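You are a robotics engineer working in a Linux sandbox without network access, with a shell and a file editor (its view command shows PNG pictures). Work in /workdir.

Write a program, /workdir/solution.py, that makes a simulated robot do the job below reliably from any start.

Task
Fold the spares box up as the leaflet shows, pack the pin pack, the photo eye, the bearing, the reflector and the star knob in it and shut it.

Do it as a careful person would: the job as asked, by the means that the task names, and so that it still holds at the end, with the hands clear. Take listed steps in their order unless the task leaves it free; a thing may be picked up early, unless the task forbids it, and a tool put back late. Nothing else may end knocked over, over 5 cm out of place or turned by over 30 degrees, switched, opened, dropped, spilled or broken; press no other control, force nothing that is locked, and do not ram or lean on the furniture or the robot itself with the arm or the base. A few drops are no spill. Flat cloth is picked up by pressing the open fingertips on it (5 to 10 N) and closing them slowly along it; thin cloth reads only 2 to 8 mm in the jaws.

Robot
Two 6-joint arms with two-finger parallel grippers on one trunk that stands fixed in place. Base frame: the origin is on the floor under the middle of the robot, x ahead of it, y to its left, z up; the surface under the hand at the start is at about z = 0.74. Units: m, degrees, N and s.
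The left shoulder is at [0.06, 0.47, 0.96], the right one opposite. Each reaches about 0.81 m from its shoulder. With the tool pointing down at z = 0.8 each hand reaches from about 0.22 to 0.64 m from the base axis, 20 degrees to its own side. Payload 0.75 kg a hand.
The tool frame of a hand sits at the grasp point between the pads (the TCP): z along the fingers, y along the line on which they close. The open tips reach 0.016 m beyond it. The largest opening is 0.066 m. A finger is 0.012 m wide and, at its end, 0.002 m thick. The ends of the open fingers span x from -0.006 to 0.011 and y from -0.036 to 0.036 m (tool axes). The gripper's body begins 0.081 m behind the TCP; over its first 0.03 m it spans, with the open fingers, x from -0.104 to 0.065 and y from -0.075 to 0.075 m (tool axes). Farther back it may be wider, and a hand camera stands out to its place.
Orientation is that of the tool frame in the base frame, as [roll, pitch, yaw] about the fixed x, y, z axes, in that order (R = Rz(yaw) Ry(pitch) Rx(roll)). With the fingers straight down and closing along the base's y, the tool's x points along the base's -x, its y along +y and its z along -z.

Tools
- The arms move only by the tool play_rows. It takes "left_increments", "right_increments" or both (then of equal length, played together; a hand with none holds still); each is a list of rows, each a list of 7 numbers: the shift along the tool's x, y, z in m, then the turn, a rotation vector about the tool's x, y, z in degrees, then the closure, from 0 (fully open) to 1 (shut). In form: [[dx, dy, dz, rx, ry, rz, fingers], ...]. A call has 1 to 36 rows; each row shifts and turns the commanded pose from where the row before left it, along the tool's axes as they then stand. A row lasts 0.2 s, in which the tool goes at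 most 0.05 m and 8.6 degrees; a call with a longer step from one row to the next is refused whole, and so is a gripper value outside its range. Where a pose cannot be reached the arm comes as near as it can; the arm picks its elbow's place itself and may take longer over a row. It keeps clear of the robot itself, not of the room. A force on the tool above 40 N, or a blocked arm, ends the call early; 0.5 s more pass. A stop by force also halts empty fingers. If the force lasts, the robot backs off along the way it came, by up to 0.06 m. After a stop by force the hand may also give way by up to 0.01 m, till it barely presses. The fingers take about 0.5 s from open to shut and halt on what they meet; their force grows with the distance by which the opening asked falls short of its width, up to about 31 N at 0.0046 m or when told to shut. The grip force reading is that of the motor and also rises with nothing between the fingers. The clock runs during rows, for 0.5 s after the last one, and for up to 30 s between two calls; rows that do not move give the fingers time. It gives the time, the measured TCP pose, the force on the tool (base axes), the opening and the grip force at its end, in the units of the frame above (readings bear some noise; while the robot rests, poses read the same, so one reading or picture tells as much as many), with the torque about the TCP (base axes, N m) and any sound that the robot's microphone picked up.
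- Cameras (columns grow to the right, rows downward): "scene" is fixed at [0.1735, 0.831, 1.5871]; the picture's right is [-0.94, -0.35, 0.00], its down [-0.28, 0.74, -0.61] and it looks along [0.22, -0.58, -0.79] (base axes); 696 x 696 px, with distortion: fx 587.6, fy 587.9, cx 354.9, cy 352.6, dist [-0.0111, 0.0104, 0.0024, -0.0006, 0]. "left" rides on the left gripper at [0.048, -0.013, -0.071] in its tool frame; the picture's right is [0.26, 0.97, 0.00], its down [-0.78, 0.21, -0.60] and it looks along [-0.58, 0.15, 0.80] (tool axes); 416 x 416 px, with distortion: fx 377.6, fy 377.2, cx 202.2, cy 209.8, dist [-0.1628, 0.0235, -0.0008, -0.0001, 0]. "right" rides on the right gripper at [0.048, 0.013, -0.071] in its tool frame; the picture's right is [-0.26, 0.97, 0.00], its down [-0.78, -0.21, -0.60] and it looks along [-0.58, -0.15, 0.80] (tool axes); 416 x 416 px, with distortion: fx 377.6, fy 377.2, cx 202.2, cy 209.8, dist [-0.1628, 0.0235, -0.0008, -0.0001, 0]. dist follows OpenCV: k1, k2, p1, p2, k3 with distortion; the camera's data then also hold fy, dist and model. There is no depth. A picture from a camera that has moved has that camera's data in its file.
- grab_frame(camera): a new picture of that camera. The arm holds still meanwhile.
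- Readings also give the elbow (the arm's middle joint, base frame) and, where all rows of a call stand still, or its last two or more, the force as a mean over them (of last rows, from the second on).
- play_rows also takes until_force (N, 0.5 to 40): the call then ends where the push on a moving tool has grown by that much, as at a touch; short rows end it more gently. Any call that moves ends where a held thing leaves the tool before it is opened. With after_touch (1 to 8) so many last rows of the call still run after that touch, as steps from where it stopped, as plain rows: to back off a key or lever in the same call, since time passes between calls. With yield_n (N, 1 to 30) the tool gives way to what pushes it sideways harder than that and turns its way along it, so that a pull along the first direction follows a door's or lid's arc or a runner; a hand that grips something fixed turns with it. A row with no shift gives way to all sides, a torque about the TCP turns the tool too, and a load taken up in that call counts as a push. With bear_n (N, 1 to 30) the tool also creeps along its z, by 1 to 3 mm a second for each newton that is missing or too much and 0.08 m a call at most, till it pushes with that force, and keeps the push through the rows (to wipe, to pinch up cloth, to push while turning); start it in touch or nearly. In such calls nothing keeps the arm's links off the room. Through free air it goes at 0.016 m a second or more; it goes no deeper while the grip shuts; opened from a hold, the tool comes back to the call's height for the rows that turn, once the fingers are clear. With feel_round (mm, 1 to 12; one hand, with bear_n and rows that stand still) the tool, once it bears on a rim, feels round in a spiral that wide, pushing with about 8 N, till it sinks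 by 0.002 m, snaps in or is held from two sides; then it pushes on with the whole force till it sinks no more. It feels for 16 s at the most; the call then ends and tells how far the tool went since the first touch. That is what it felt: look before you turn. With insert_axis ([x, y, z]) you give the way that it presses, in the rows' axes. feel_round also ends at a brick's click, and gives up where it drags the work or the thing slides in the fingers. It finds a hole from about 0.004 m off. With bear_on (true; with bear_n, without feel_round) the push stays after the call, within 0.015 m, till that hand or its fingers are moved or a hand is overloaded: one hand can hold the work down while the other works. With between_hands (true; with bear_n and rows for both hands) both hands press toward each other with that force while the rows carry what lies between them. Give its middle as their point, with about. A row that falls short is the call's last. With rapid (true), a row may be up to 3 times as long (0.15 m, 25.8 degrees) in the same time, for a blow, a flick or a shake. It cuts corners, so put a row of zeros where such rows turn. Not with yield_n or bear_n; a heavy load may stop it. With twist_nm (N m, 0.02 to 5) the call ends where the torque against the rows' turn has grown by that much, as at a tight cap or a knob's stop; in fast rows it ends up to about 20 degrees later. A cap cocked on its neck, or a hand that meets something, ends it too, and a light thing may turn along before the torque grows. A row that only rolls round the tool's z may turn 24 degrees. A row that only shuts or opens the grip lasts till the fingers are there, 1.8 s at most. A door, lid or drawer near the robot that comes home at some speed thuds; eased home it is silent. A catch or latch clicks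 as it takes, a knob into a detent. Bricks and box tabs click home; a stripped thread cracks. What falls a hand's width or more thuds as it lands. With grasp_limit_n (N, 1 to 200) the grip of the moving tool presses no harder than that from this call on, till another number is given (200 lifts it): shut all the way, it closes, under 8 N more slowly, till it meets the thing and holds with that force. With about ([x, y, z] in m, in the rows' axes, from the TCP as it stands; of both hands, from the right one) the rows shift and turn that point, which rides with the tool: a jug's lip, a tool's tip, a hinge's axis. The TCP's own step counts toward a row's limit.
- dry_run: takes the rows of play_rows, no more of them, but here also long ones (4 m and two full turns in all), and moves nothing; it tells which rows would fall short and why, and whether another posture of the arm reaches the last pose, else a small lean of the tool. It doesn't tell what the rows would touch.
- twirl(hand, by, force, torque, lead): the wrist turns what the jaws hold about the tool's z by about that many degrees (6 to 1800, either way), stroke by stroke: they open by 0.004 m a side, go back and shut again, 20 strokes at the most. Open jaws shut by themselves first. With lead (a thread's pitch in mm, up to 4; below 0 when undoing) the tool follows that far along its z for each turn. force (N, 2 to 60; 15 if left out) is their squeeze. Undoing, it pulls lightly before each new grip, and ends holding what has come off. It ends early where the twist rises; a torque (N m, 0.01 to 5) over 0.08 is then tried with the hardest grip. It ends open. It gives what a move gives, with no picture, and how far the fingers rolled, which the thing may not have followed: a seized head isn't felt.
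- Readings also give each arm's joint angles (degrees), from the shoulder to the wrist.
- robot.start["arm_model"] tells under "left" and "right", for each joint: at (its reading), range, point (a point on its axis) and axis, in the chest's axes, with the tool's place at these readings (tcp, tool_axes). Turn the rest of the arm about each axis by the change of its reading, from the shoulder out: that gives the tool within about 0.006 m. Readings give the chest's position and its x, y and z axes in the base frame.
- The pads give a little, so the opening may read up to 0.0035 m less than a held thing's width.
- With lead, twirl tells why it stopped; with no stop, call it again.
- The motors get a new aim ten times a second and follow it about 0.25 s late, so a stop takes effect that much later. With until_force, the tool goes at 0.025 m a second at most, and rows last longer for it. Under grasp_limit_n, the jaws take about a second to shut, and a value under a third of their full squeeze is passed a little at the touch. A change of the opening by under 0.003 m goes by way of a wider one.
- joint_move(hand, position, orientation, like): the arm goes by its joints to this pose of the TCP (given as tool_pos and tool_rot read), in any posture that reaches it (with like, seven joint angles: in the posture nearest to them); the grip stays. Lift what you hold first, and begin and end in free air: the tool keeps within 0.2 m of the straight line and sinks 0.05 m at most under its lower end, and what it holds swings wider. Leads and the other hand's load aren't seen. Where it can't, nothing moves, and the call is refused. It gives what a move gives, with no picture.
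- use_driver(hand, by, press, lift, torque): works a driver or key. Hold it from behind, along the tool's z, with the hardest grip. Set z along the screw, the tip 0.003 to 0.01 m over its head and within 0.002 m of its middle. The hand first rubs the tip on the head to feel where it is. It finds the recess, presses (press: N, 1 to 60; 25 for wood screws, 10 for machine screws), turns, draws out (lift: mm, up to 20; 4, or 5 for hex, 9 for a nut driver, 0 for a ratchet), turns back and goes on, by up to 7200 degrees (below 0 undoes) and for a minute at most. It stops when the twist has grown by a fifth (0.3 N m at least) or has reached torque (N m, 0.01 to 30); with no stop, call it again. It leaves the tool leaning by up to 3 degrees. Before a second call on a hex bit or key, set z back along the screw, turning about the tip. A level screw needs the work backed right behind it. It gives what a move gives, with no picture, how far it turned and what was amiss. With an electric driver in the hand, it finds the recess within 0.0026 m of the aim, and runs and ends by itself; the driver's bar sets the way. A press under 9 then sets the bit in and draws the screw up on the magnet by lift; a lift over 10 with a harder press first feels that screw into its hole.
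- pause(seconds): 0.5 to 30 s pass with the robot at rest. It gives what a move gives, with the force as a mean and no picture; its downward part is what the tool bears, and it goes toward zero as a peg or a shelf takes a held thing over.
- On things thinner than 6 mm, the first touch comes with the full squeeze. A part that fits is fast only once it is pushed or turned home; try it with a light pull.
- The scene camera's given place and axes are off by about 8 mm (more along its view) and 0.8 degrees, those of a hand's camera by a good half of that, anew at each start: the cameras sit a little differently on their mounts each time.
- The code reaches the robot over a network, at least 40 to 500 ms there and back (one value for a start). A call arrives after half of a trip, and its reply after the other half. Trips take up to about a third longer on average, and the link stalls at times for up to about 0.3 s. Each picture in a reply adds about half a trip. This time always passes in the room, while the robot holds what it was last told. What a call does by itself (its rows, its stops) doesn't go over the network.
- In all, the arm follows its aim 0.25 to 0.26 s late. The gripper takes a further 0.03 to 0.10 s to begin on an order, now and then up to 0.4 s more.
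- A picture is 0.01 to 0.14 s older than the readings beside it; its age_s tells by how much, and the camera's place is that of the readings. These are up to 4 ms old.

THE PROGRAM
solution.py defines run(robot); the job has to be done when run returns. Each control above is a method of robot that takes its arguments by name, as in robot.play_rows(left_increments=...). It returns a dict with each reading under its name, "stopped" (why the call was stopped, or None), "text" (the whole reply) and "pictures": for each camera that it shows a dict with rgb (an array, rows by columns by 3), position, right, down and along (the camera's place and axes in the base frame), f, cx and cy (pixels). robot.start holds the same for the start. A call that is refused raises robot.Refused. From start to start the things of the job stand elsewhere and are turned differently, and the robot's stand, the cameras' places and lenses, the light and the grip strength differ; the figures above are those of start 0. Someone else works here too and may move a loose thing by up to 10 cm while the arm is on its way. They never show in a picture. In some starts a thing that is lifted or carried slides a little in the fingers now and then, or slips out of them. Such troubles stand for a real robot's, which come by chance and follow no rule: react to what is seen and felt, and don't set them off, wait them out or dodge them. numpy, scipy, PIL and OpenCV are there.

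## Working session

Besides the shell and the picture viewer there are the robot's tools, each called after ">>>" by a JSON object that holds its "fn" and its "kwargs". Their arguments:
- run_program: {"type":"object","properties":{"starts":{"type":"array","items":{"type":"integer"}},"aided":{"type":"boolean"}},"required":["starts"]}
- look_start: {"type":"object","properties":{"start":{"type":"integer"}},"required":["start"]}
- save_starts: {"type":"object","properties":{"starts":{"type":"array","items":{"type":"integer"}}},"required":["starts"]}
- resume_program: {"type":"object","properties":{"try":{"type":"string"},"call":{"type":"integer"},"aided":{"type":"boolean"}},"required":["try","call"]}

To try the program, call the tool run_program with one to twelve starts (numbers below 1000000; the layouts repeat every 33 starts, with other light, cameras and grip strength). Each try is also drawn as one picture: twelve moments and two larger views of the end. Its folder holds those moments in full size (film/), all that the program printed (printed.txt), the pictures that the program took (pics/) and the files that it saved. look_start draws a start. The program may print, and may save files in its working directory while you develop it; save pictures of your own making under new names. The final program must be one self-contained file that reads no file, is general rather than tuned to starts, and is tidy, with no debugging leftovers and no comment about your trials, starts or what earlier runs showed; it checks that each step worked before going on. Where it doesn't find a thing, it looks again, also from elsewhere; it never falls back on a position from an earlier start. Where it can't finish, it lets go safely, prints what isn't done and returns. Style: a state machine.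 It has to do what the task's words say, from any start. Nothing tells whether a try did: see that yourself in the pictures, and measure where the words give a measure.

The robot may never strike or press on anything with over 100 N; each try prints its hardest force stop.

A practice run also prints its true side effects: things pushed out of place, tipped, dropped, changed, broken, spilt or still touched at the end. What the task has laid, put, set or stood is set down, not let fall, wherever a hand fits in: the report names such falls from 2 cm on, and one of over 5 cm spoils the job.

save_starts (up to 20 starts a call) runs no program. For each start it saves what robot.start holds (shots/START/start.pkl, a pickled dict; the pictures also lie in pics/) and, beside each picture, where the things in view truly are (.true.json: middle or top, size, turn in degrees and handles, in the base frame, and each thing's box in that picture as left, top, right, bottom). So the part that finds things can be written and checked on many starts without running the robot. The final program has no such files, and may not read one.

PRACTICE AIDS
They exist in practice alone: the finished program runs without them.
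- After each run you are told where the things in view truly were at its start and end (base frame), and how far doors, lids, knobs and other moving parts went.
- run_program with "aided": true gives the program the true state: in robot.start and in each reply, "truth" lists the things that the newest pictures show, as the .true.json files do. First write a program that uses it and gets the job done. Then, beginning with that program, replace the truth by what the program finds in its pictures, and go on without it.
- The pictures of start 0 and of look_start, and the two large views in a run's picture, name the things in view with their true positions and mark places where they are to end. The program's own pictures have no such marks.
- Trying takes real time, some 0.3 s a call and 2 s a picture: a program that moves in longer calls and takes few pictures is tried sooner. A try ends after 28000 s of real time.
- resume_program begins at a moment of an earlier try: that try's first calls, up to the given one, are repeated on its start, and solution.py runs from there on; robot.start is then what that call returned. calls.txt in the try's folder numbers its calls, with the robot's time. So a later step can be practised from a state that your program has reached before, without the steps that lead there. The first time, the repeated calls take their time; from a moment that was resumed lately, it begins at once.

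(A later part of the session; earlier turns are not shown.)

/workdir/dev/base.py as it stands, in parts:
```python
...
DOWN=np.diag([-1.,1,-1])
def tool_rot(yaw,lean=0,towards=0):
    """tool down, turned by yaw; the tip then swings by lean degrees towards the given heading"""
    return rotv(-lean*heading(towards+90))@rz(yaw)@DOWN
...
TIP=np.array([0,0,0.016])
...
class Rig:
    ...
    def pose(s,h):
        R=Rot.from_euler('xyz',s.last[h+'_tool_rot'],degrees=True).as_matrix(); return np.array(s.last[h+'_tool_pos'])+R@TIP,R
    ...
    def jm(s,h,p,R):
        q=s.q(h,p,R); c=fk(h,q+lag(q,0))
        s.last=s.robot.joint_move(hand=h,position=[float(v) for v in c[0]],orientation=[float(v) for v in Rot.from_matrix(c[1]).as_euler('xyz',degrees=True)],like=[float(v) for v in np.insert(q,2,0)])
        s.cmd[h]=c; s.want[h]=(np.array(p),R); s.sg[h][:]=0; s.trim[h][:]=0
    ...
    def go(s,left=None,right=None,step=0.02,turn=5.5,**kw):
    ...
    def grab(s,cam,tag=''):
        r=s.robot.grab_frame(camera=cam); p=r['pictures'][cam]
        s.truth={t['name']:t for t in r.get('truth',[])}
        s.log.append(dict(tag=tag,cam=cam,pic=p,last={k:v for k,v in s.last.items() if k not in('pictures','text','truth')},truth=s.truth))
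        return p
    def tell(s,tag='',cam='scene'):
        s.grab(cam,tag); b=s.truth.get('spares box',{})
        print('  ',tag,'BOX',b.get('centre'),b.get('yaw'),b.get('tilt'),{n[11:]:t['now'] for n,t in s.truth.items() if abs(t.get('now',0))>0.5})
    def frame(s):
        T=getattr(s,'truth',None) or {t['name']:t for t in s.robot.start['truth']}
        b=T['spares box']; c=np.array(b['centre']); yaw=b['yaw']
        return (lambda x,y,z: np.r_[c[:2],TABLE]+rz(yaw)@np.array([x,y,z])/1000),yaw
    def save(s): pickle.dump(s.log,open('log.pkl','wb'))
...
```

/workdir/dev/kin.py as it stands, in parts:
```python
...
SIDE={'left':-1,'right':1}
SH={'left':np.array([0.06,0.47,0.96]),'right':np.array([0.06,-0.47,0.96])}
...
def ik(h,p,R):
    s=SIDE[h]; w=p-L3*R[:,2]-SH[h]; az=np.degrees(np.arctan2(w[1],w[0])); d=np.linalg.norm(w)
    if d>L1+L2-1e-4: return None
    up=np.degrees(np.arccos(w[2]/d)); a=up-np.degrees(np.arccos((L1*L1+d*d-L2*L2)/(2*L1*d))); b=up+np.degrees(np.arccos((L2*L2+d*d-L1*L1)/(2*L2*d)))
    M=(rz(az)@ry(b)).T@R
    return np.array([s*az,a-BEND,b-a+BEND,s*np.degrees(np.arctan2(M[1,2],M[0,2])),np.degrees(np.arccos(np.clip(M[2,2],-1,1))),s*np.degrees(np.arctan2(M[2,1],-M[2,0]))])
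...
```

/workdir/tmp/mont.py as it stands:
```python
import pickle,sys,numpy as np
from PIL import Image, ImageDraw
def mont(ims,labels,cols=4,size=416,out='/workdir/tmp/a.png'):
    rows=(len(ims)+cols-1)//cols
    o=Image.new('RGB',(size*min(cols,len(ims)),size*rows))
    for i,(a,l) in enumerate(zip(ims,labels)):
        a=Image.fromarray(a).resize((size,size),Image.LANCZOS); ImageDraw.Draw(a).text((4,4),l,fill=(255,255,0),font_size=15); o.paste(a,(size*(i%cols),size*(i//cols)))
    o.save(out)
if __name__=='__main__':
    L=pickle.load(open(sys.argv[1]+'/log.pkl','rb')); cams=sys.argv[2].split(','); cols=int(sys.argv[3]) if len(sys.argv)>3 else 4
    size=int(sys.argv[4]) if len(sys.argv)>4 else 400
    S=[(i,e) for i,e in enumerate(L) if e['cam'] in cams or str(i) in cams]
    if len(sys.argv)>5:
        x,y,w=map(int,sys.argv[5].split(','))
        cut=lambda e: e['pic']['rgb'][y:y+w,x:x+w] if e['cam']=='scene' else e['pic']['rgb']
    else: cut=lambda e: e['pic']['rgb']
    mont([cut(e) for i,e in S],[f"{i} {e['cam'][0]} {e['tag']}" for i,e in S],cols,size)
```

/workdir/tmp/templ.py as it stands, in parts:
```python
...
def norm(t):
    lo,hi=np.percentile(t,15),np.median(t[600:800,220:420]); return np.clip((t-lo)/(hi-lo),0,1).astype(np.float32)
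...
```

```bash
cd /workdir; cat tmp/rect.py | head -30; cat start0/pics/000_left.json; cat > dev/e8.py <<'E'
def main(g):
    B,yaw=g.frame(); Z=np.array([0,0,1.]); rng=np.random.default_rng(1)
    g.tell('start')
    for h in ('left','right'):
        n=0; s=-SIDE[h]; home=g.pose(h)
        while n<22:
            p=B(rng.uniform(-110,110),rng.uniform(-170,60 if h=='left' else -60),rng.uniform(40,150))
            az=np.degrees(np.arctan2(p[1]-SH[h][1],p[0]-SH[h][0]))
            R=tool_rot(az+rng.uniform(-150,150),rng.uniform(0,35),az+rng.uniform(-110,110))
            q=ik(h,p-R@TIP,R)
            if q is None or q[2]<25 or abs(q[5])>160 or q[4]<20: continue
            try: g.jm(h,p,R)
            except g.robot.Refused as e: continue
            g.go(**{h:[(None,None,[0,0,0.5,1][n%4]),(None,),(None,)]}); g.grab(h,str(n)); n+=1
        g.jm(h,np.array([0.33,0.45*s,1.0]),DOWN)
        g.tell('clear')
E
./mk base.py kin.py e8.py; python - <<'E'
import json,glob
for s in range(33):
    t=json.load(open(glob.glob(f'/workdir/shots/{s}/pics/*scene.true.json')[0]))
    t=t if isinstance(t,list) else t['things']
    b=[x for x in t if x['name']=='spares box']
    print(s,b[0]['centre'][:2],b[0]['yaw'],end=' | ') if b else print(s,'?',end=' | ')
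E
```

```text
import json,pickle,cv2,numpy as np
from PIL import Image
def proj(p,P):
    R=np.array([p['right'],p['down'],p['along']]); q=(P-np.array(p['position']))@R.T
    x,y=q[...,0]/q[...,2],q[...,1]/q[...,2]; k1,k2,p1,p2,k3=p['dist']; r2=x*x+y*y; f=1+k1*r2+k2*r2*r2+k3*r2**3
    return np.stack([p['f']*(x*f+2*p1*x*y+p2*(r2+2*x*x))+p['cx'],p['fy']*(y*f+p1*(r2+2*y*y)+2*p2*x*y)+p['cy']],-1)
ims=[]
for s in (13,14,16,22):
    st=pickle.load(open(f'shots/{s}/start.pkl','rb')); p=st['pictures']['scene']
    b=[t for t in json.load(open(f'shots/{s}/pics/000_scene.true.json'))['things'] if t['name']=='spares box'][0]
    a=np.radians(b['yaw']); R=np.array([[np.cos(a),-np.sin(a),0],[np.sin(a),np.cos(a),0],[0,0,1]])
    X,Y=np.meshgrid(np.arange(-160,160,.66),np.arange(340,-210,-.66))
    P=np.stack([X,Y,X*0+2],-1)/1000@R.T+b['centre']
    uv=proj(p,P).astype(np.float32)
    ims.append(cv2.remap(p['rgb'],uv[...,0],uv[...,1],cv2.INTER_CUBIC))
Image.fromarray(np.hstack(ims)).save('tmp/a.png')
{"position": [0.3634, 0.3681, 1.0392], "right": [-0.2551, 0.9669, 0.0091], "down": [0.7867, 0.2021, 0.5834], "along": [0.5622, 0.156, -0.8122], "f": 377.6, "cx": 202.2, "cy": 209.8, "fy": 377.2, "dist": [-0.1628, 0.0235, -0.0008, -0.0001, 0], "model": "radial", "age_s": 0.047}0 [0.439, 0.421] -176.0 | 1 [0.429, 0.36] 48.0 | 2 [0.368, 0.387] -2.0 | 3 [0.397, 0.282] -20.0 | 4 [0.376, 0.266] -20.0 | 5 [0.39, 0.252] -12.0 | 6 [0.335, 0.202] 12.0 | 7 [0.463, 0.306] 20.0 | 8 [0.416, 0.326] -1.0 | 9 [0.413, 0.278] 33.0 | 10 [0.405, 0.284] 56.0 | 11 [0.34, 0.233] 7.0 | 12 [0.31, 0.341] 25.0 | 13 [0.393, 0.298] -36.0 | 14 [0.414, 0.35] -4.0 | 15 [0.363, 0.205] -5.0 | 16 [0.387, 0.267] 26.0 | 17 [0.481, 0.377] -18.0 | 18 [0.406, 0.321] 34.0 | 19 [0.475, 0.309] 49.0 | 20 [0.351, 0.315] 158.0 | 21 [0.44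, 0.325] -1.0 | 22 [0.456, 0.224] 2.0 | 23 [0.423, 0.061] -30.0 | 24 [0.425, 0.226] 3.0 | 25 [0.329, 0.401] 3.0 | 26 [0.337, 0.229] -8.0 | 27 [0.402, 0.381] -30.0 | 28 [0.353, 0.171] 12.0 | 29 [0.501, 0.313] -14.0 | 30 [0.333, 0.295] 10.0 | 31 [0.409, 0.27] -12.0 | 32 [0.408, 0.334] -16.0 | 
```

>>> {"fn": "run_program", "kwargs": {"starts": [23,28], "aided": true}}

```text
start 23: the program ran to its end; ended at 164 s after 137 calls; force stops 0; side effects: none; picture: runs/019_start23/film.png
truly, at the start (base frame, m): spares box middle [0.423, 0.061, 0.741], turned -30.0 degrees; pin pack middle [0.469, -0.227, 0.751], turned 130.0 degrees; spares box inside top [0.424, 0.062, 0.743], turned -30.0 degrees; photo eye middle [0.317, -0.235, 0.75], turned 49.0 degrees; bearing middle [0.641, -0.274, 0.748], turned -65.0 degrees; reflector middle [0.327, -0.158, 0.748], turned -165.0 degrees; star knob middle [0.569, -0.169, 0.752], turned 61.0 degrees; spares box left side middle [0.328, 0.114, 0.741], turned to 0.0 degrees (shut 90.0, open 0.0); spares box left front ear middle [0.277, 0.024, 0.741], turned to -0.0 degrees (shut 90.0, open 0.0); spares box front wall middle [0.373, -0.028, 0.741], turned to -0.0 degrees (shut 90.0, open 0.0); spares box wall top middle [0.36, -0.051, 0.741], turned to -0.0 degrees (shut 90.0, open 0.0); spares box left back ear middle [0.378, 0.202, 0.741], turned to 0.0 degrees (shut 90.0, open 0.0); spares box inner wall middle [0.347, -0.073, 0.741], turned to 0.0 degrees (shut 90.0, open 0.0); spares box back wall middle [0.473, 0.149, 0.741], turned to -0.0 degrees (shut 90.0, open 0.0); spares box right side middle [0.518, 0.007, 0.741], turned to 0.0 degrees (shut 90.0, open 0.0); spares box right front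 ear middle [0.466, -0.084, 0.741], turned to -0.0 degrees (shut 90.0, open 0.0)
truly, at the end (base frame, m): spares box middle [0.423, 0.061, 0.741], turned -30.0 degrees; pin pack middle [0.469, -0.227, 0.751], turned 130.0 degrees; photo eye middle [0.317, -0.235, 0.75], turned 49.0 degrees; bearing middle [0.641, -0.274, 0.748], turned -65.0 degrees; reflector middle [0.327, -0.158, 0.748], turned -165.0 degrees; star knob middle [0.569, -0.169, 0.752], turned 61.0 degrees; spares box left lid wing middle [0.436, 0.284, 0.741], turned to 0.0 degrees (shut 90.0, open 0.0); spares box left back ear middle [0.378, 0.202, 0.741], turned to 0.0 degrees (shut 90.0, open 0.0); spares box lid flap middle [0.566, 0.313, 0.741], turned to 0.0 degrees (shut 90.0, open 0.0); spares box lid middle [0.52, 0.233, 0.741], turned to 0.0 degrees (shut 90.0, open 0.0); spares box back wall middle [0.473, 0.149, 0.741], turned to -0.0 degrees (shut 90.0, open 0.0); spares box left side middle [0.328, 0.114, 0.741], turned to 0.0 degrees (shut 90.0, open 0.0)
truly, parts that move: spares box left side turns from 90 (shut) to 0 (open) degrees: 0 at the start, 0 to 0 on the way, 0 at the end; spares box left front ear turns from 90 (shut) to 0 (open) degrees: -0 at the start, -0 to -0 on the way, -0 at the end; spares box front wall turns from 90 (shut) to 0 (open) degrees: -0 at the start, -0 to -0 on the way, -0 at the end; spares box wall top turns from 90 (shut) to 0 (open) degrees: -0 at the start, -0 to -0 on the way, -0 at the end; spares box left back ear turns from 90 (shut) to 0 (open) degrees: 0 at the start, 0 to 0 on the way, 0 at the end; spares box inner wall turns from 90 (shut) to 0 (open) degrees: 0 at the start, 0 to 0 on the way, 0 at the end; spares box back wall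 turns from 90 (shut) to 0 (open) degrees: -0 at the start, -0 to -0 on the way, -0 at the end; spares box right side turns from 90 (shut) to 0 (open) degrees: 0 at the start, 0 to 0 on the way, 0 at the end
   start BOX [0.423, 0.061, 0.741] -30.0 0 {}
   clear BOX [0.423, 0.061, 0.741] -30.0 0 {}
   clear BOX [0.423, 0.061, 0.741] -30.0 0 {}

start 28: the program ran to its end; ended at 165 s after 137 calls; force stops 0; side effects: none; picture: runs/019_start28/film.png
truly, at the start (base frame, m): spares box middle [0.353, 0.171, 0.741], turned 12.0 degrees; pin pack middle [0.604, -0.255, 0.751], turned 31.0 degrees; spares box inside top [0.353, 0.173, 0.743], turned 12.0 degrees; photo eye middle [0.325, -0.156, 0.75], turned -74.0 degrees; bearing middle [0.278, -0.279, 0.748], turned -25.0 degrees; reflector middle [0.362, -0.074, 0.748], turned -174.0 degrees; star knob middle [0.448, -0.054, 0.752], turned -40.0 degrees; spares box front wall middle [0.375, 0.072, 0.741], turned to -0.0 degrees (shut 90.0, open 0.0); spares box right side middle [0.46, 0.195, 0.741], turned to 0.0 degrees (shut 90.0, open 0.0); spares box wall top middle [0.38, 0.047, 0.741], turned to -0.0 degrees (shut 90.0, open 0.0); spares box right front ear middle [0.482, 0.093, 0.741], turned to -0.0 degrees (shut 90.0, open 0.0); spares box inner wall middle [0.386, 0.022, 0.741], turned to 0.0 degrees (shut 90.0, open 0.0); spares box back wall middle [0.331, 0.271, 0.741], turned to -0.0 degrees (shut 90.0, open 0.0); spares box left side middle [0.246, 0.148, 0.741], turned to 0.0 degrees (shut 90.0, open 0.0); spares box right back ear middle [0.438, 0.293, 0.741], turned to 0.0 degrees (shut 90.0, open 0.0); spares box left front ear middle [0.269, 0.046, 0.741],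 turned to -0.0 degrees (shut 90.0, open 0.0)
truly, at the end (base frame, m): spares box middle [0.353, 0.171, 0.741], turned 12.0 degrees; pin pack middle [0.604, -0.255, 0.751], turned 31.0 degrees; spares box inside top [0.353, 0.173, 0.743], turned 12.0 degrees; photo eye middle [0.325, -0.156, 0.75], turned -74.0 degrees; bearing middle [0.278, -0.279, 0.748], turned -25.0 degrees; reflector middle [0.362, -0.074, 0.748], turned -174.0 degrees; star knob middle [0.448, -0.054, 0.752], turned -40.0 degrees; spares box lid flap middle [0.291, 0.455, 0.741], turned to 0.0 degrees (shut 90.0, open 0.0); spares box lid middle [0.311, 0.365, 0.741], turned to 0.0 degrees (shut 90.0, open 0.0); spares box right lid wing middle [0.407, 0.389, 0.741], turned to 0.0 degrees (shut 90.0, open 0.0); spares box left lid wing middle [0.213, 0.347, 0.741], turned to 0.0 degrees (shut 90.0, open 0.0); spares box back wall middle [0.331, 0.271, 0.741], turned to -0.0 degrees (shut 90.0, open 0.0); spares box right back ear middle [0.438, 0.293, 0.741], turned to 0.0 degrees (shut 90.0, open 0.0); spares box left back ear middle [0.225, 0.247, 0.741], turned to 0.0 degrees (shut 90.0, open 0.0); spares box right side middle [0.46, 0.195, 0.741], turned to 0.0 degrees (shut 90.0, open 0.0); spares box left side middle [0.246, 0.148, 0.741], turned to 0.0 degrees (shut 90.0, open 0.0)
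truly, parts that move: spares box front wall turns from 90 (shut) to 0 (open) degrees: -0 at the start, -0 to -0 on the way, -0 at the end; spares box right side turns from 90 (shut) to 0 (open) degrees: 0 at the start, 0 to 0 on the way, 0 at the end; spares box wall top turns from 90 (shut) to 0 (open) degrees: -0 at the start, -0 to -0 on the way, -0 at the end; spares box right front ear turns from 90 (shut) to 0 (open) degrees: -0 at the start, -0 to -0 on the way, -0 at the end; spares box inner wall turns from 90 (shut) to 0 (open) degrees: 0 at the start, 0 to 0 on the way, 0 at the end; spares box back wall turns from 90 (shut) to 0 (open) degrees: -0 at the start, -0 to -0 on the way, -0 at the end; spares box left side turns from 90 (shut) to 0 (open) degrees: 0 at the start, 0 to 0 on the way, 0 at the end; spares box right back ear turns from 90 (shut) to 0 (open) degrees: 0 at the start, 0 to 0 on the way, 0 at the end
   start BOX [0.353, 0.171, 0.741] 12.0 0 {}
   clear BOX [0.353, 0.171, 0.741] 12.0 0 {}
   clear BOX [0.353, 0.171, 0.741] 12.0 0 {}
```

```bash
cd /workdir; python tmp/mont.py runs/019_start28 0,1,2,3,4,5,6,7,8,23,24,25,26,27,28 5 320
```

```text
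(no output)
```

View /workdir/tmp/a.png

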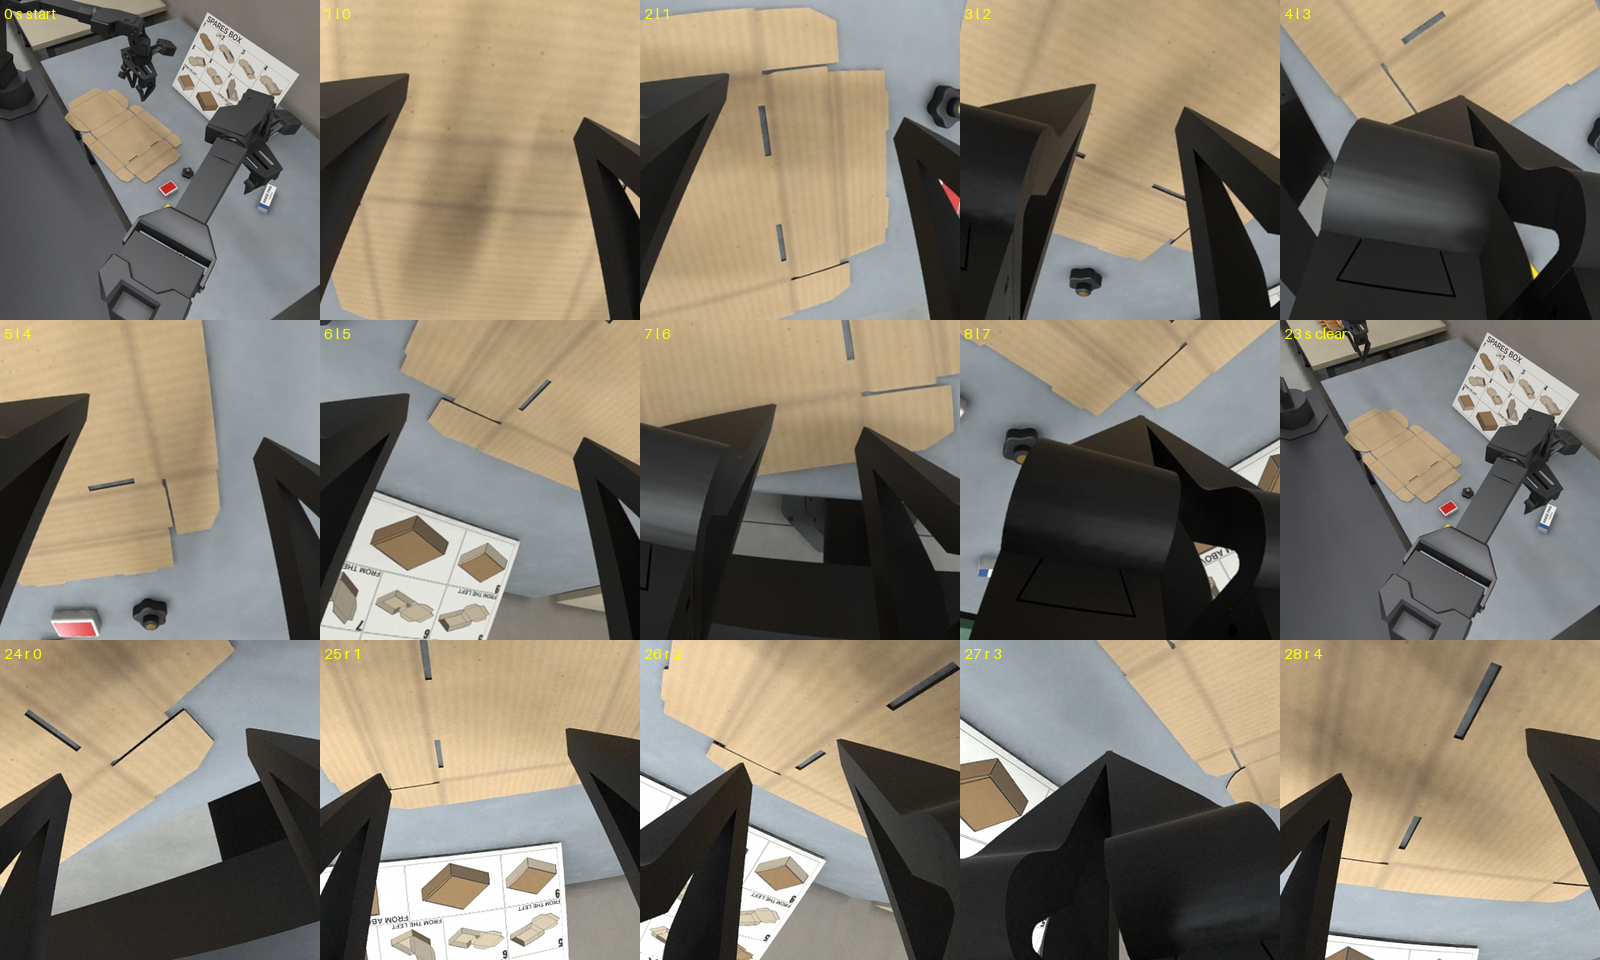

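```bash
mkdir -p /workdir/lib; cd /workdir/lib; cat > a_geo.py <<'E'
import cv2
import numpy as np
from scipy.spatial.transform import Rotation

# Lengths are in millimetres and angles in degrees; heights count from the table top.
TABLE_HEIGHT = 740.0
X, Y, Z = np.eye(3)


# ---------------------------------------------------------------- geometry

def vec(*values):
    return np.array(values, float)


def unit(v):
    return np.asarray(v, float) / np.linalg.norm(v)


def rot(v):
    """The rotation matrix of a rotation vector."""
    return cv2.Rodrigues(np.radians(np.asarray(v, float)))[0]


def rotvec(R):
    return Rotation.from_matrix(R).as_rotvec(degrees=True)


def heading(a):
    return vec(np.cos(np.radians(a)), np.sin(np.radians(a)), 0)


def bearing(v):
    return np.degrees(np.arctan2(v[1], v[0]))


def wrap(a, period=360):
    return (a + period / 2) % period - period / 2


def sin(a):
    return np.sin(np.radians(a))


def cos(a):
    return np.cos(np.radians(a))


def from_metres(p):
    return np.array(p, float) * 1000 - TABLE_HEIGHT * Z


def to_metres(p):
    return [float(v) for v in (p + TABLE_HEIGHT * Z) / 1000]


def tool(yaw, lean=0, towards=0):
    """Fingers down with the hand camera facing the heading yaw; the tips then swing by lean towards a heading."""
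    return rot(-lean * heading(towards + 90)) @ rot(yaw * Z) @ np.diag([-1., 1, -1])


# ---------------------------------------------------------------- arm kinematics (poses are those of the fingertips)

HANDS = ('left', 'right')
MIRROR = {'left': -1, 'right': 1}
SHOULDER = {'left': vec(60, 470, 220), 'right': vec(60, -470, 220)}
UPPER_ARM, FOREARM, HAND_LENGTH, BEND = 305.9, 300.0, 215.7, 11.31
TIP_BEYOND_TCP = 16.0


def chain(hand, q):
    """Points on the six joint axes, the axes, and the pose of the fingertips."""
    m = MIRROR[hand]
    waist = rot(m * q[0] * Z)
    fore = waist @ rot((q[1] + q[2]) * Y)
    rolled = fore @ rot(m * q[3] * Z)
    R = rolled @ rot(q[4] * Y) @ rot(m * q[5] * Z)
    elbow = SHOULDER[hand] + UPPER_ARM * (waist @ rot((q[1] + BEND) * Y))[:, 2]
    wrist = elbow + FOREARM * fore[:, 2]
    points = np.array([SHOULDER[hand], SHOULDER[hand], elbow, wrist, wrist, wrist])
    axes = np.array([m * Z, waist[:, 1], waist[:, 1], m * fore[:, 2], rolled[:, 1], m * R[:, 2]])
    return points, axes, wrist + HAND_LENGTH * R[:, 2], R


def forward(hand, q):
    return chain(hand, q)[2:]


def jacobian(hand, q):
    """Shift of the tips (mm) and turn of the hand (degrees) for one degree of each joint."""
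    points, axes, p, _ = chain(hand, q)
    return np.radians(np.cross(axes, p - points)).T, axes.T


def inverse(hand, p, R):
    """The six joint angles of a pose, or None beyond the arm's length."""
    m = MIRROR[hand]
    w = p - HAND_LENGTH * R[:, 2] - SHOULDER[hand]
    d = np.linalg.norm(w)
    if d > UPPER_ARM + FOREARM - 0.1:
        return None
    slope = np.degrees(np.arccos(w[2] / d))
    a = slope - np.degrees(np.arccos((UPPER_ARM ** 2 + d * d - FOREARM ** 2) / (2 * UPPER_ARM * d)))
    b = slope + np.degrees(np.arccos((FOREARM ** 2 + d * d - UPPER_ARM ** 2) / (2 * FOREARM * d)))
    M = (rot(bearing(w) * Z) @ rot(b * Y)).T @ R
    return vec(m * bearing(w), a - BEND, b - a + BEND, m * bearing(M[:, 2]),
               np.degrees(np.arccos(np.clip(M[2, 2], -1, 1))), m * bearing([-M[2, 0], M[2, 1]]))
E
cat > b_box.py <<'E'


# ---------------------------------------------------------------- the box

CARD = 3.0


def both_ways(half):
    """An outline from its half on the +x side."""
    return half + [(-x, y) for x, y in reversed(half)]


def box_panels():
    """Each panel of the flat blank: its parent, a point of its crease, the way out from the crease, its outline.

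    The base is centred on the origin and +y points to the lid. Names end in + or - by their side of the x axis.
    """
    panels = {
        'base': (None, (0, 0), (0, 0), both_ways([(86.5, -79), (86.5, 79)])),
        'front': ('base', (0, -79), (0, -1), both_ways([(86.5, -124), (86.5, -79)])),
        'top': ('front', (0, -124), (0, -1), both_ways([(86.5, -131), (86.5, -124)])),
        'inner': ('top', (0, -131), (0, -1), both_ways([(80, -174.5), (83.5, -131)])),
        'back': ('base', (0, 79), (0, 1), both_ways([(85.7, 79), (85.7, 124)])),
        'lid': ('back', (0, 124), (0, 1), both_ways([(82.5, 124), (82.5, 272.5)])),
        'flap': ('lid', (0, 272.5), (0, 1), both_ways([(77, 272.5), (65.5, 310)])),
    }
    paired = {
        'side': ('base', (86.5, 0), (1, 0), [(86.5, -76), (131.5, -76), (131.5, 76), (86.5, 76)]),
        'front ear': ('side', (109, -76), (0, -1), [(88.5, -136), (119.5, -136), (129.5, -115), (129.5, -76), (88.5, -76)]),
        'back ear': ('side', (109, 76), (0, 1), [(88.5, 76), (129.5, 76), (129.5, 109), (119, 129), (88.5, 129)]),
        'wing': ('lid', (82.5, 200), (1, 0), [(82.5, 130), (94, 135), (103, 145), (119, 172), (119, 252), (82.5, 267)]),
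    }
    for sign, mark in ((1, '+'), (-1, '-')):
        for name, (parent, at, out, outline) in paired.items():
            panels[name + mark] = (parent + mark if parent in paired else parent, (sign * at[0], at[1]),
                                   (sign * out[0], out[1]), [(sign * x, y) for x, y in outline][::sign])
    return panels


PANELS = box_panels()
NAMES = list(PANELS)
CREASES = NAMES[1:]


def carried_by(name):
    """The creases between the base and a panel."""
    return [] if name == 'base' else [name] + carried_by(PANELS[name][0])


class Box:
    """Where the box stands (p: the middle of the base's underside, R: its axes) and how far each crease is folded."""

    def __init__(self, p, R, fold=None):
        self.p, self.R = np.array(p, float), np.array(R, float)
        self.fold = {**dict.fromkeys(CREASES, 0.0), **(fold or {})}

    def but(self, fold=None):
        return Box(self.p, self.R, {**self.fold, **(fold or {})})

    @property
    def yaw(self):
        return bearing(self.R[:, 0])

    def at(self, x, y, z=0):
        return self.p + self.R @ vec(x, y, z)

    def local(self, point):
        return (point - self.p) @ self.R

    def frames(self):
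        """For each panel the turn and shift that take the flat blank's middle plane to its place."""
        frames = {'base': (self.R, self.at(0, 0, CARD / 2))}
        for name in CREASES:
            parent, at, out, _ = PANELS[name]
            R, t = frames[parent]
            turn = rot(self.fold[name] * vec(out[1], -out[0], 0))
            at = vec(*at, 0)
            frames[name] = R @ turn, t + R @ (at - turn @ at)
        return frames

    def on(self, name, x, y, z=0):
        """A point of the flat blank (z from its middle plane) as it now lies with its panel."""
        R, t = self.frames()[name]
        return t + R @ vec(x, y, z)
E
cd /workdir; python - <<'E'
import pickle,numpy as np,cv2
from PIL import Image
L=pickle.load(open('runs/019_start28/log.pkl','rb'))
a=L[2]['pic']['rgb']; b=L[24]['pic']['rgb']
Image.fromarray(np.hstack([cv2.resize(a[0:210,140:350],(800,800),interpolation=cv2.INTER_CUBIC),cv2.resize(b[20:230,90:300],(800,800),interpolation=cv2.INTER_CUBIC)])).save('tmp/a.png')
E
```

```text
(no output)
```

View /workdir/tmp/a.png

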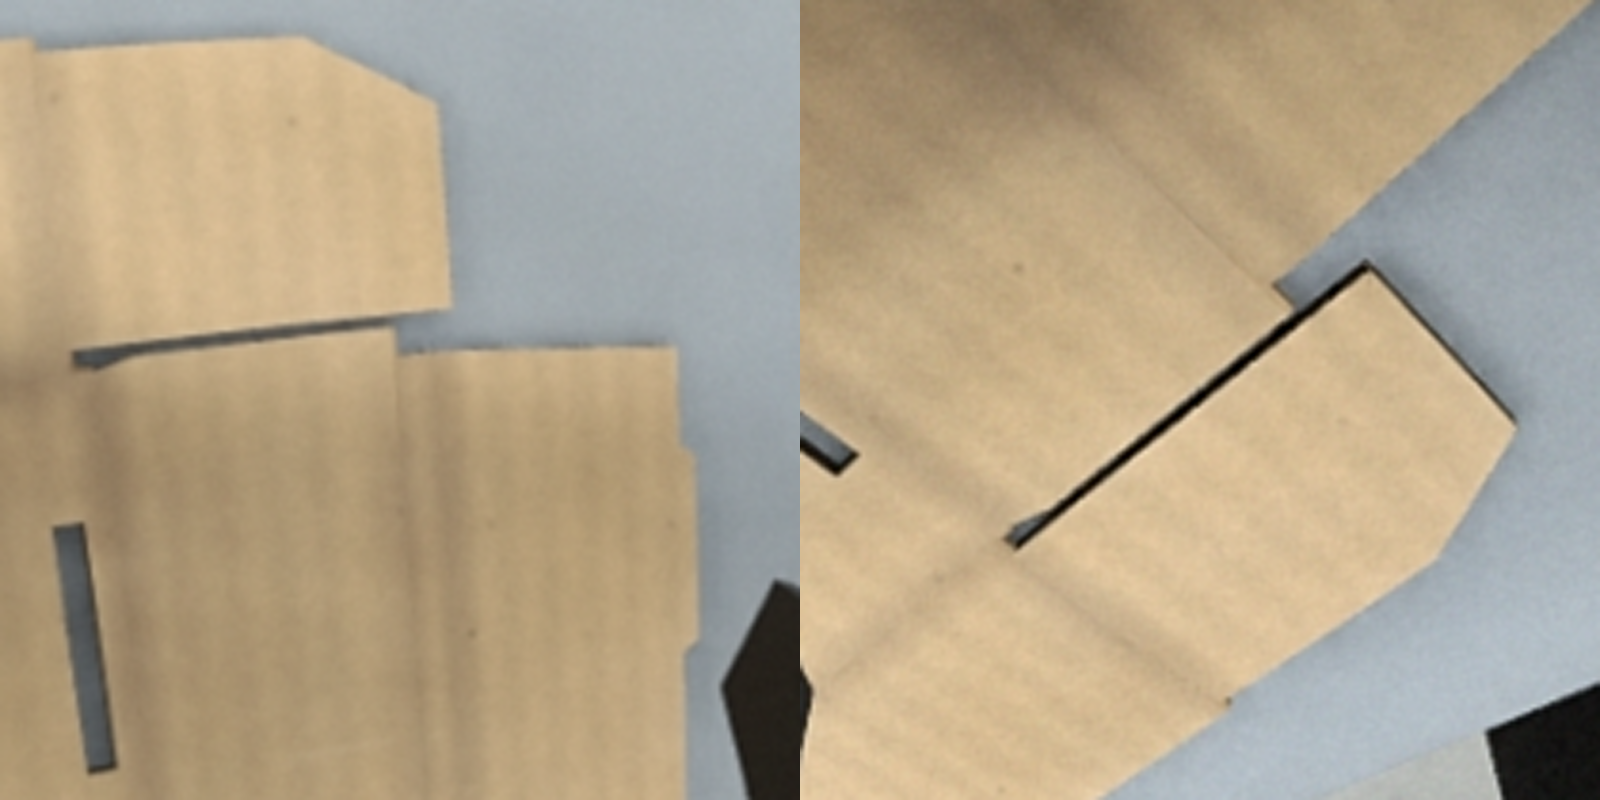

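```bash
cd /workdir/lib; cat > c_see.py <<'E'


# ---------------------------------------------------------------- pictures

def sample(image, uv):
    uv = np.asarray(uv, np.float32)
    flat = uv.reshape(len(uv), -1, 2)
    return cv2.remap(image, flat[..., 0], flat[..., 1], cv2.INTER_LINEAR, borderMode=cv2.BORDER_REPLICATE).reshape(
        uv.shape[:-1] + image.shape[2:])


def disc(radius):
    return cv2.getStructuringElement(cv2.MORPH_ELLIPSE, (2 * radius + 1,) * 2)


class View:
    """A picture freed of distortion, with its camera's place p and axes R (columns: right, down, along)."""

    def __init__(self, camera, picture):
        self.camera = camera
        self.focal = vec(picture['f'], picture.get('fy', picture['f']))
        self.centre = vec(picture['cx'], picture['cy'])
        K = np.array([[self.focal[0], 0, self.centre[0]], [0, self.focal[1], self.centre[1]], [0, 0, 1]])
        self.rgb = cv2.undistort(np.ascontiguousarray(picture['rgb']), K, np.array(picture.get('dist', [0] * 5), float))
        self.size = len(self.rgb)
        u, _, vt = np.linalg.svd(np.array([picture['right'], picture['down'], picture['along']]).T)
        self.p, self.R = from_metres(picture['position']), u @ vt
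        self.soft = cv2.GaussianBlur(self.rgb.astype(np.float32), (0, 0), 0.7)
        red, blue = self.soft[..., 0], self.soft[..., 2]
        self.tan = (red - blue) / (red + blue + 120)
        dark = ((self.soft.max(2) < 75) & (self.tan < 0.08)).astype(np.uint8)
        thick = 2 if camera == 'scene' else 5
        self.hidden = cv2.dilate(cv2.morphologyEx(dark, cv2.MORPH_OPEN, disc(thick)), disc(thick)).astype(np.float32)

    def project(self, points):
        local = (np.asarray(points) - self.p) @ self.R
        return local[..., :2] / np.maximum(local[..., 2:], 1) * self.focal + self.centre

    def rays(self, uv):
        plane = (np.asarray(uv, float) - self.centre) / self.focal
        return np.concatenate([plane, np.ones_like(plane[..., :1])], -1) @ self.R.T

    def at_height(self, uv, z):
        rays = self.rays(uv)
        return self.p + rays * ((z - self.p[2]) / rays[..., 2:])

    def inside(self, uv, margin=0):
        return np.all((uv > margin) & (uv < self.size - 1 - margin), -1)


# ---------------------------------------------------------------- fitting the box to pictures

TABS = [[(s * 32, -178.5), (s * 61, -178.5), (s * 63, -174.5), (s * 30, -174.5)][::s] for s in (1, -1)]
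SLOTS = [[(s * 29, -75.5), (s * 29, -71), (s * 65, -71), (s * 65, -75.5)][::s] for s in (1, -1)]
SHEETS = [(name, PANELS[name][3]) for name in NAMES] + [('inner', tab) for tab in TABS]


def sides_of(outline):
    """Starting corners, directions, lengths and outward normals of an anticlockwise outline."""
    corners = np.array(outline, float)
    along = np.roll(corners, -1, 0) - corners
    length = np.linalg.norm(along, axis=1)
    along /= length[:, None]
    return corners, along, length, along[:, ::-1] * (1, -1)


def within(outline, xy, margin=0.0):
    corners, _, _, out = sides_of(outline)
    return np.all(xy @ out.T - (corners * out).sum(1) < margin, -1)


def rim_points(spacing=3.0):
    """Points along all panel borders in the flat blank: panel, place, outward normal and whether it is a cut edge."""
    rows = []
    for name, outline in SHEETS + [('base', slot) for slot in SLOTS]:
        for corner, along, length, out in zip(*sides_of(outline)):
            count = int((length - 2) / spacing + 1)
            for t in (np.arange(count) + 0.5) / count * (length - 2) + 1:
                rows.append((NAMES.index(name), *(corner + t * along), *out))
    rows = np.array(rows)
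    beyond = rows[:, 1:3] + 0.5 * rows[:, 3:5]
    joined = np.any([within(outline, beyond) for _, outline in SHEETS], 0)
    cut = ~joined | np.any([within(slot[::-1], beyond) for slot in SLOTS], 0)
    return rows[:, 0].astype(int), np.c_[rows[:, 1:3], 0 * cut], np.c_[rows[:, 3:5], 0 * cut], cut


RIM_PANEL, RIM_POINT, RIM_OUT, RIM_CUT = rim_points()
CARRIES = np.array([[crease in carried_by(name) for crease in CREASES] for name in NAMES])


def card_depth(frames, view, uv):
    """How far along each pixel's ray the first card face lies, and that face's panel (-1 for none)."""
    rays = view.rays(uv)
    depth, panel = np.full(len(uv), np.inf), np.full(len(uv), -1)
    for name, outline in SHEETS:
        R, t = frames[name]
        eye, way = (view.p - t) @ R, rays @ R
        reach = (np.sign(eye[2]) * CARD / 2 - eye[2]) / (way[:, 2] + 1e-9)
        xy = eye[:2] + way[:, :2] * reach[:, None]
        hit = (reach > 0) & (reach < depth) & within(outline, xy, 0.01)
        if name == 'base':
            hit &= ~np.any([within(slot[::-1], xy) for slot in SLOTS], 0)
        depth[hit], panel[hit] = reach[hit], NAMES.index(name)
    return depth, panel


def visible_rim(box, view):
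    """The rim points at which this view should show tan card ending: place, pixel, outward pixel normal, panel."""
    frames = box.frames()
    R = np.array([frames[name][0] for name in NAMES])[RIM_PANEL]
    t = np.array([frames[name][1] for name in NAMES])[RIM_PANEL]
    middle, out, normal = t + np.einsum('nij,nj->ni', R, RIM_POINT), np.einsum('nij,nj->ni', R, RIM_OUT), R[:, :, 2]
    face = normal * np.sign(((view.p - middle) * normal).sum(1))[:, None]
    points = middle + face * CARD / 2
    uv = view.project(points)
    depth = (points - view.p) @ view.R[:, 2]
    along = view.project(points + np.cross(normal, out)) - uv
    across = along[:, ::-1] * (1, -1) / (np.linalg.norm(along, axis=1)[:, None] + 1e-9)
    spread = ((view.project(points + out) - uv) * across).sum(1)
    across *= np.sign(spread)[:, None]
    dark_width = ((view.project(points - face * CARD) - uv) * across).sum(1)
    keep = view.inside(uv, 3) & (depth > 30) & (np.abs(spread) > 0.08)
    points, uv, across, panel, depth = points[keep], uv[keep], across[keep], RIM_PANEL[keep], depth[keep]
    dark = (RIM_CUT & (dark_width > 1.5))[keep]
    seen = (card_depth(frames, view, uv - 0.5 * across)[1] == panel) & (card_depth(frames, view, uv - 2.5 * across)[1] >= 0)
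    behind = card_depth(frames, view, uv + 1.5 * across)[0]
    clear = np.isinf(behind) & np.isinf(card_depth(frames, view, uv + 0.5 * across)[0])
    keep = seen & (clear | (dark & (behind > depth + 1.5)))
    return points[keep], uv[keep], across[keep], panel[keep]


def find_borders(view, uv, across, reach):
    """For each expected border the offset at which the card really ends; also whether it was found or is hidden."""
    steps = np.arange(-reach - 1.5, reach + 1.6, 0.5)
    line = uv[:, None] + steps[:, None] * across[:, None]
    tan = sample(view.tan, line)
    drop = tan[:, :-4] - tan[:, 4:]
    steps, line = steps[2:-2], line[:, 2:-2]
    peak = (drop[:, 1:-1] >= drop[:, :-2]) & (drop[:, 1:-1] > drop[:, 2:]) & (drop[:, 1:-1] > 0.035)
    peak &= (sample(view.hidden, line[:, 1:-1]) < 0.5) & view.inside(line[:, 1:-1], 2)
    score = peak * np.minimum(drop[:, 1:-1], 0.1) * np.exp(-(steps[1:-1] / reach) ** 2 * 2)
    best = score.argmax(1) + 1
    a, b, c = (drop[np.arange(len(uv)), best + k] for k in (-1, 0, 1))
    offset = steps[best] + 0.25 * (a - c) / np.minimum(a - 2 * b + c, -1e-6)
    return offset, score.max(1) > 0, sample(view.hidden, uv) > 0.5


def pixel_slopes(view, points, across):
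    """Pixels along each normal for one millimetre of each point's shift."""
    local = (points - view.p) @ view.R
    weighted = across * view.focal
    return np.c_[weighted, -(weighted * local[:, :2]).sum(1) / local[:, 2]] / local[:, 2:] @ view.R.T


def rigid_columns(slopes, points, pivot):
    return np.c_[slopes, np.radians(np.cross(points - pivot, slopes))]
E
cat > /workdir/tmp/ld.py <<'E'
import pickle,glob,sys,time
for f in ('a_geo','b_box','c_see'): exec(open(f'/workdir/lib/{f}.py').read())
np.set_printoptions(precision=1,suppress=True,linewidth=200)
from PIL import Image
sys.path.insert(0,'/workdir/tmp')
from mont import mont
def draw(view,box,scale=2):
    im=cv2.resize(view.rgb,None,fx=scale,fy=scale,interpolation=cv2.INTER_CUBIC)
    P,uv,n,pa=visible_rim(box,view)
    for a in uv: cv2.circle(im,tuple(np.round((a+.5)*scale-.5).astype(int)),1,(255,0,255),-1)
    return im
def readpose(last,h):
    R=Rotation.from_euler('xyz',last[h+'_tool_rot'],degrees=True).as_matrix(); return from_metres(last[h+'_tool_pos'])+16*R[:,2],R
def fitcam(view,box,sp=8,sr=4,reaches=(40,40,30,20,20,12,8,5,3,3)):
    tot=np.zeros(6); W=np.diag(1/np.r_[[sp]*3,[sr]*3]**2); piv=view.p+view.R[:,2]*95
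    for r in reaches:
        P,uv,n,pa=visible_rim(box,view)
        if len(P)<5: return 0,0,np.eye(6)*99
        off,ok,hid=find_borders(view,uv,n,r)
        J=-rigid_columns(pixel_slopes(view,P,n),P,piv); d=np.zeros(6)
        for k in range(4):
            s=max(r/5,.6); w=ok/(1+((off-J@d)/s)**2)/s**2/4
            H=J.T@(J*w[:,None])+W; d=np.linalg.solve(H,J.T@(w*off)-W@tot)
        tot+=d; D=rot(d[3:]); view.p=piv+d[:3]+D@(view.p-piv); view.R=D@view.R; piv=piv+d[:3]
    good=ok&(abs(off)<1.2)
    return good.sum(),good.sum()/max(1,(~hid).sum()),np.linalg.inv(H)
E
cd /workdir; cat > tmp/h1.py <<'E'
exec(open('/workdir/tmp/ld.py').read())
out={}
for run in ('019_start28','019_start23'):
    L=pickle.load(open(f'runs/{run}/log.pkl','rb')); b=L[0]['truth']['spares box']
    box=Box(np.r_[from_metres(b['centre'])[:2],0],rot(b['yaw']*Z)); ims=[];lab=[];out[run]=[]
    for i,e in enumerate(L):
        h=e['cam']
        if h=='scene': continue
        best=None; t0=time.time()
        for k,dr in enumerate([(0,0,0),(3,0,0),(-3,0,0),(0,3,0),(0,-3,0),(0,0,5),(0,0,-5)]):
            v=View(h,e['pic']); p0,R0=v.p.copy(),v.R.copy(); v.R=v.R@rot(dr)
            n,fr,C=fitcam(v,box)
            if best is None or n>best[0]: best=(n,fr,C,v)
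            if fr>.85: break
        n,fr,C,v=best
        p,R=readpose(e['last'],h); D=v.R@R0.T; pt=v.p+D@(p-p0); q=np.delete(e['last'][h+'_joint angles'],2)
        if run[-2:]=='28' and fr>.6 and np.sqrt(np.diag(C))[3:].max()<.6: print(i,h[0],n,round(fr,2),'dp',pt-p,'dr',rotvec(D),'tool',R.T@rotvec(D),'q',q.round().astype(int))
        out[run].append(dict(h=h,n=n,fr=fr,C=C,p=p,R=R,cp0=p0,cR0=R0,cp=v.p,cR=v.R,q=q,i=i))
        if len(ims)<8: ims.append(draw(v,box)); lab.append(f'{i} {fr:.2f}')
    if run[-2:]=='28': mont(ims,lab,4,400)
pickle.dump(out,open('tmp/h1.pkl','wb'))
E
time python tmp/h1.py
```

```text
2 l 200 0.77 dp [-7.7  5.8 10.6] dr [ 1.4 -1.2 -1. ] tool [0.9 0.8 1.7] q [  45   24  100   -9   29 -132]
3 l 77 0.77 dp [-4.3 -3.9  9.8] dr [-0.3  0.4 -2.4] tool [ 0.7 -0.1  2.3] q [ 48  18 113   3  44 -17]
5 l 173 0.86 dp [-10.1  -2.3  14.8] dr [ 0.7  0.3 -1.5] tool [0.3 0.6 1.6] q [ 38  34  80  -6  68 -62]
6 l 115 0.68 dp [-2.3 -6.1  8.9] dr [-0.5  0.5 -2.4] tool [1.  0.6 2.2] q [ 61  47  55 -21  82  95]
9 l 163 0.8 dp [ 3.9 -4.7  9.6] dr [-0.1  0.9 -1.4] tool [-0.2  0.9  1.4] q [ 58  11 115  -8  53  94]
10 l 179 0.73 dp [ 4.9 -0.6 12. ] dr [ 0.3  0.2 -1.3] tool [-0.6  0.5  1.1] q [ 59  21 101   8  28 100]
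13 l 243 0.76 dp [-8.3  1.1 14.4] dr [ 0.6 -0.4 -1.6] tool [0.2 0.8 1.6] q [  51   43   64  -23   78 -127]
14 l 173 0.72 dp [-5.5  1.8  9.9] dr [-0.2 -0.6 -1.5] tool [ 0.1 -0.1  1.6] q [  23   20  106   33   52 -110]
17 l 200 0.76 dp [ 3.  -2.8 12.5] dr [-0.4  0.2 -1.9] tool [0.4 0.9 1.6] q [ 54  12 125  20  22  46]
18 l 143 0.65 dp [-8.  -1.1 12.8] dr [-0.1 -0.7 -1.7] tool [-0.1  0.1  1.8] q [ 31  26  88  21  62 -65]
21 l 136 0.76 dp [-6.1 -1.5  7.7] dr [-0.4 -0.1 -2. ] tool [ 0.4 -0.5  1.9] q [ 38  12 114  12  42 -53]
24 r 104 0.7 dp [ 5.1 -1.  -0.8] dr [-1.9 -2.1  0. ] tool [-1.2  2.5  0.3] q [  58   56   45   13   84 -109]
25 r 120 0.77 dp [-2.   3.   2.5] dr [-0.  -1.1  0.2] tool [ 0.4 -1.  -0.4] q [ 70  45  59 -13  58  51]
26 r 111 0.68 dp [-7.2  2.8  3. ] dr [ 0.2 -1.3  0.9] tool [ 0.6 -1.2 -0.8] q [ 70  48  71 -39  47  36]
28 r 132 0.68 dp [-2.  -0.5  4. ] dr [-0.7 -0.5  0.2] tool [ 0.8  0.2 -0.3] q [63 57 50 -1 61 17]
29 r 195 0.76 dp [-3.3 -0.9  0.7] dr [-0.7 -0.5  0.7] tool [ 0.6  0.2 -0.9] q [58 29 94 22 35 12]
32 r 137 0.85 dp [ 4.2 -0.8  5.3] dr [-0.9 -1.3  0. ] tool [ 0.5  1.5 -0.1] q [ 68  52  54 -10  73 -58]
33 r 148 0.73 dp [ 0.6 -3.9  2.1] dr [-1.5 -1.2 -0. ] tool [1.6 1.1 0.3] q [ 58  48  65  16  74 -23]
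35 r 128 0.76 dp [-0.2  0.7  0.5] dr [-0.4 -3.2 -0.5] tool [2.7 1.3 1.1] q [ 67  52  43 -20  92 -37]
40 r 140 0.68 dp [ 1.5  0.1 -0.3] dr [-1.  -1.6 -0. ] tool [-1.2  1.3 -0.7] q [  53   45   65   11   49 -143]
44 r 243 0.72 dp [-1.1 -0.8 -0.5] dr [-0.6 -1.3  0.6] tool [ 1.1  0.1 -1. ] q [ 61  35  81   4  48 -10]
real	0m31.583s
user	0m31.782s
sys	0m0.539s
```

View /workdir/tmp/a.png

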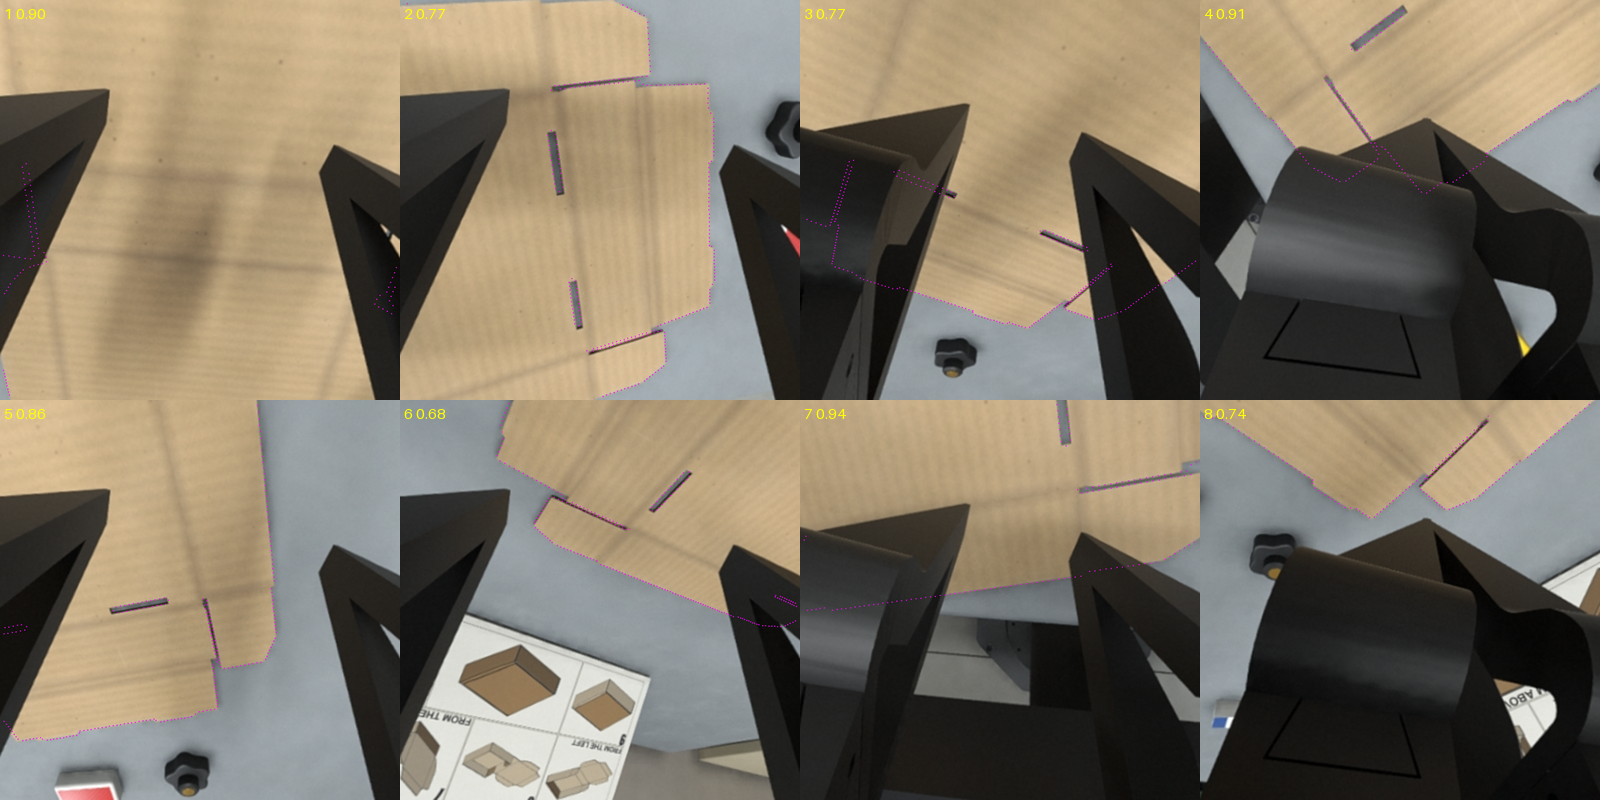

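```bash
cd /workdir; cat > tmp/h2.py <<'E'
exec(open('/workdir/tmp/ld.py').read())
out=pickle.load(open('tmp/h1.pkl','rb'))
S=8
Xg,Yg=np.meshgrid(np.arange(40,140,1/S),np.arange(-60,-185,-1/S))
acc=np.zeros(Xg.shape+(3,)); cnt=np.zeros(Xg.shape)
for run,fs in out.items():
    L=pickle.load(open(f'runs/{run}/log.pkl','rb')); b=L[0]['truth']['spares box']
    box=Box(np.r_[from_metres(b['centre'])[:2],0],rot(b['yaw']*Z))
    for f in fs:
        if f['fr']<.65 or f['n']<100: continue
        v=View(f['h'],L[f['i']]['pic']); v.p,v.R=f['cp'],f['cR']
        for sg in (1,-1):
            P=box.p+np.stack([sg*Xg,Yg,Xg*0+3],-1)@box.R.T; uv=v.project(P)
            m=v.inside(uv,3)&(sample(v.hidden,uv)<.1)
            acc+=m[...,None]*np.clip(sample(v.tan,uv),0,.13)[...,None]; cnt+=m
a=(acc/np.maximum(cnt,1)[...,None]/.13*255).astype(np.uint8)
px=lambda x,y:(int((x-40)*S*16),int((-60-y)*S*16))
for n,o in SHEETS+[('b',s) for s in SLOTS]: cv2.polylines(a,[np.array([px(*p) for p in o])],True,(255,0,0),1,cv2.LINE_AA,4)
Image.fromarray(a).save('tmp/a.png')
E
python tmp/h2.py
```

```text
(no output)
```

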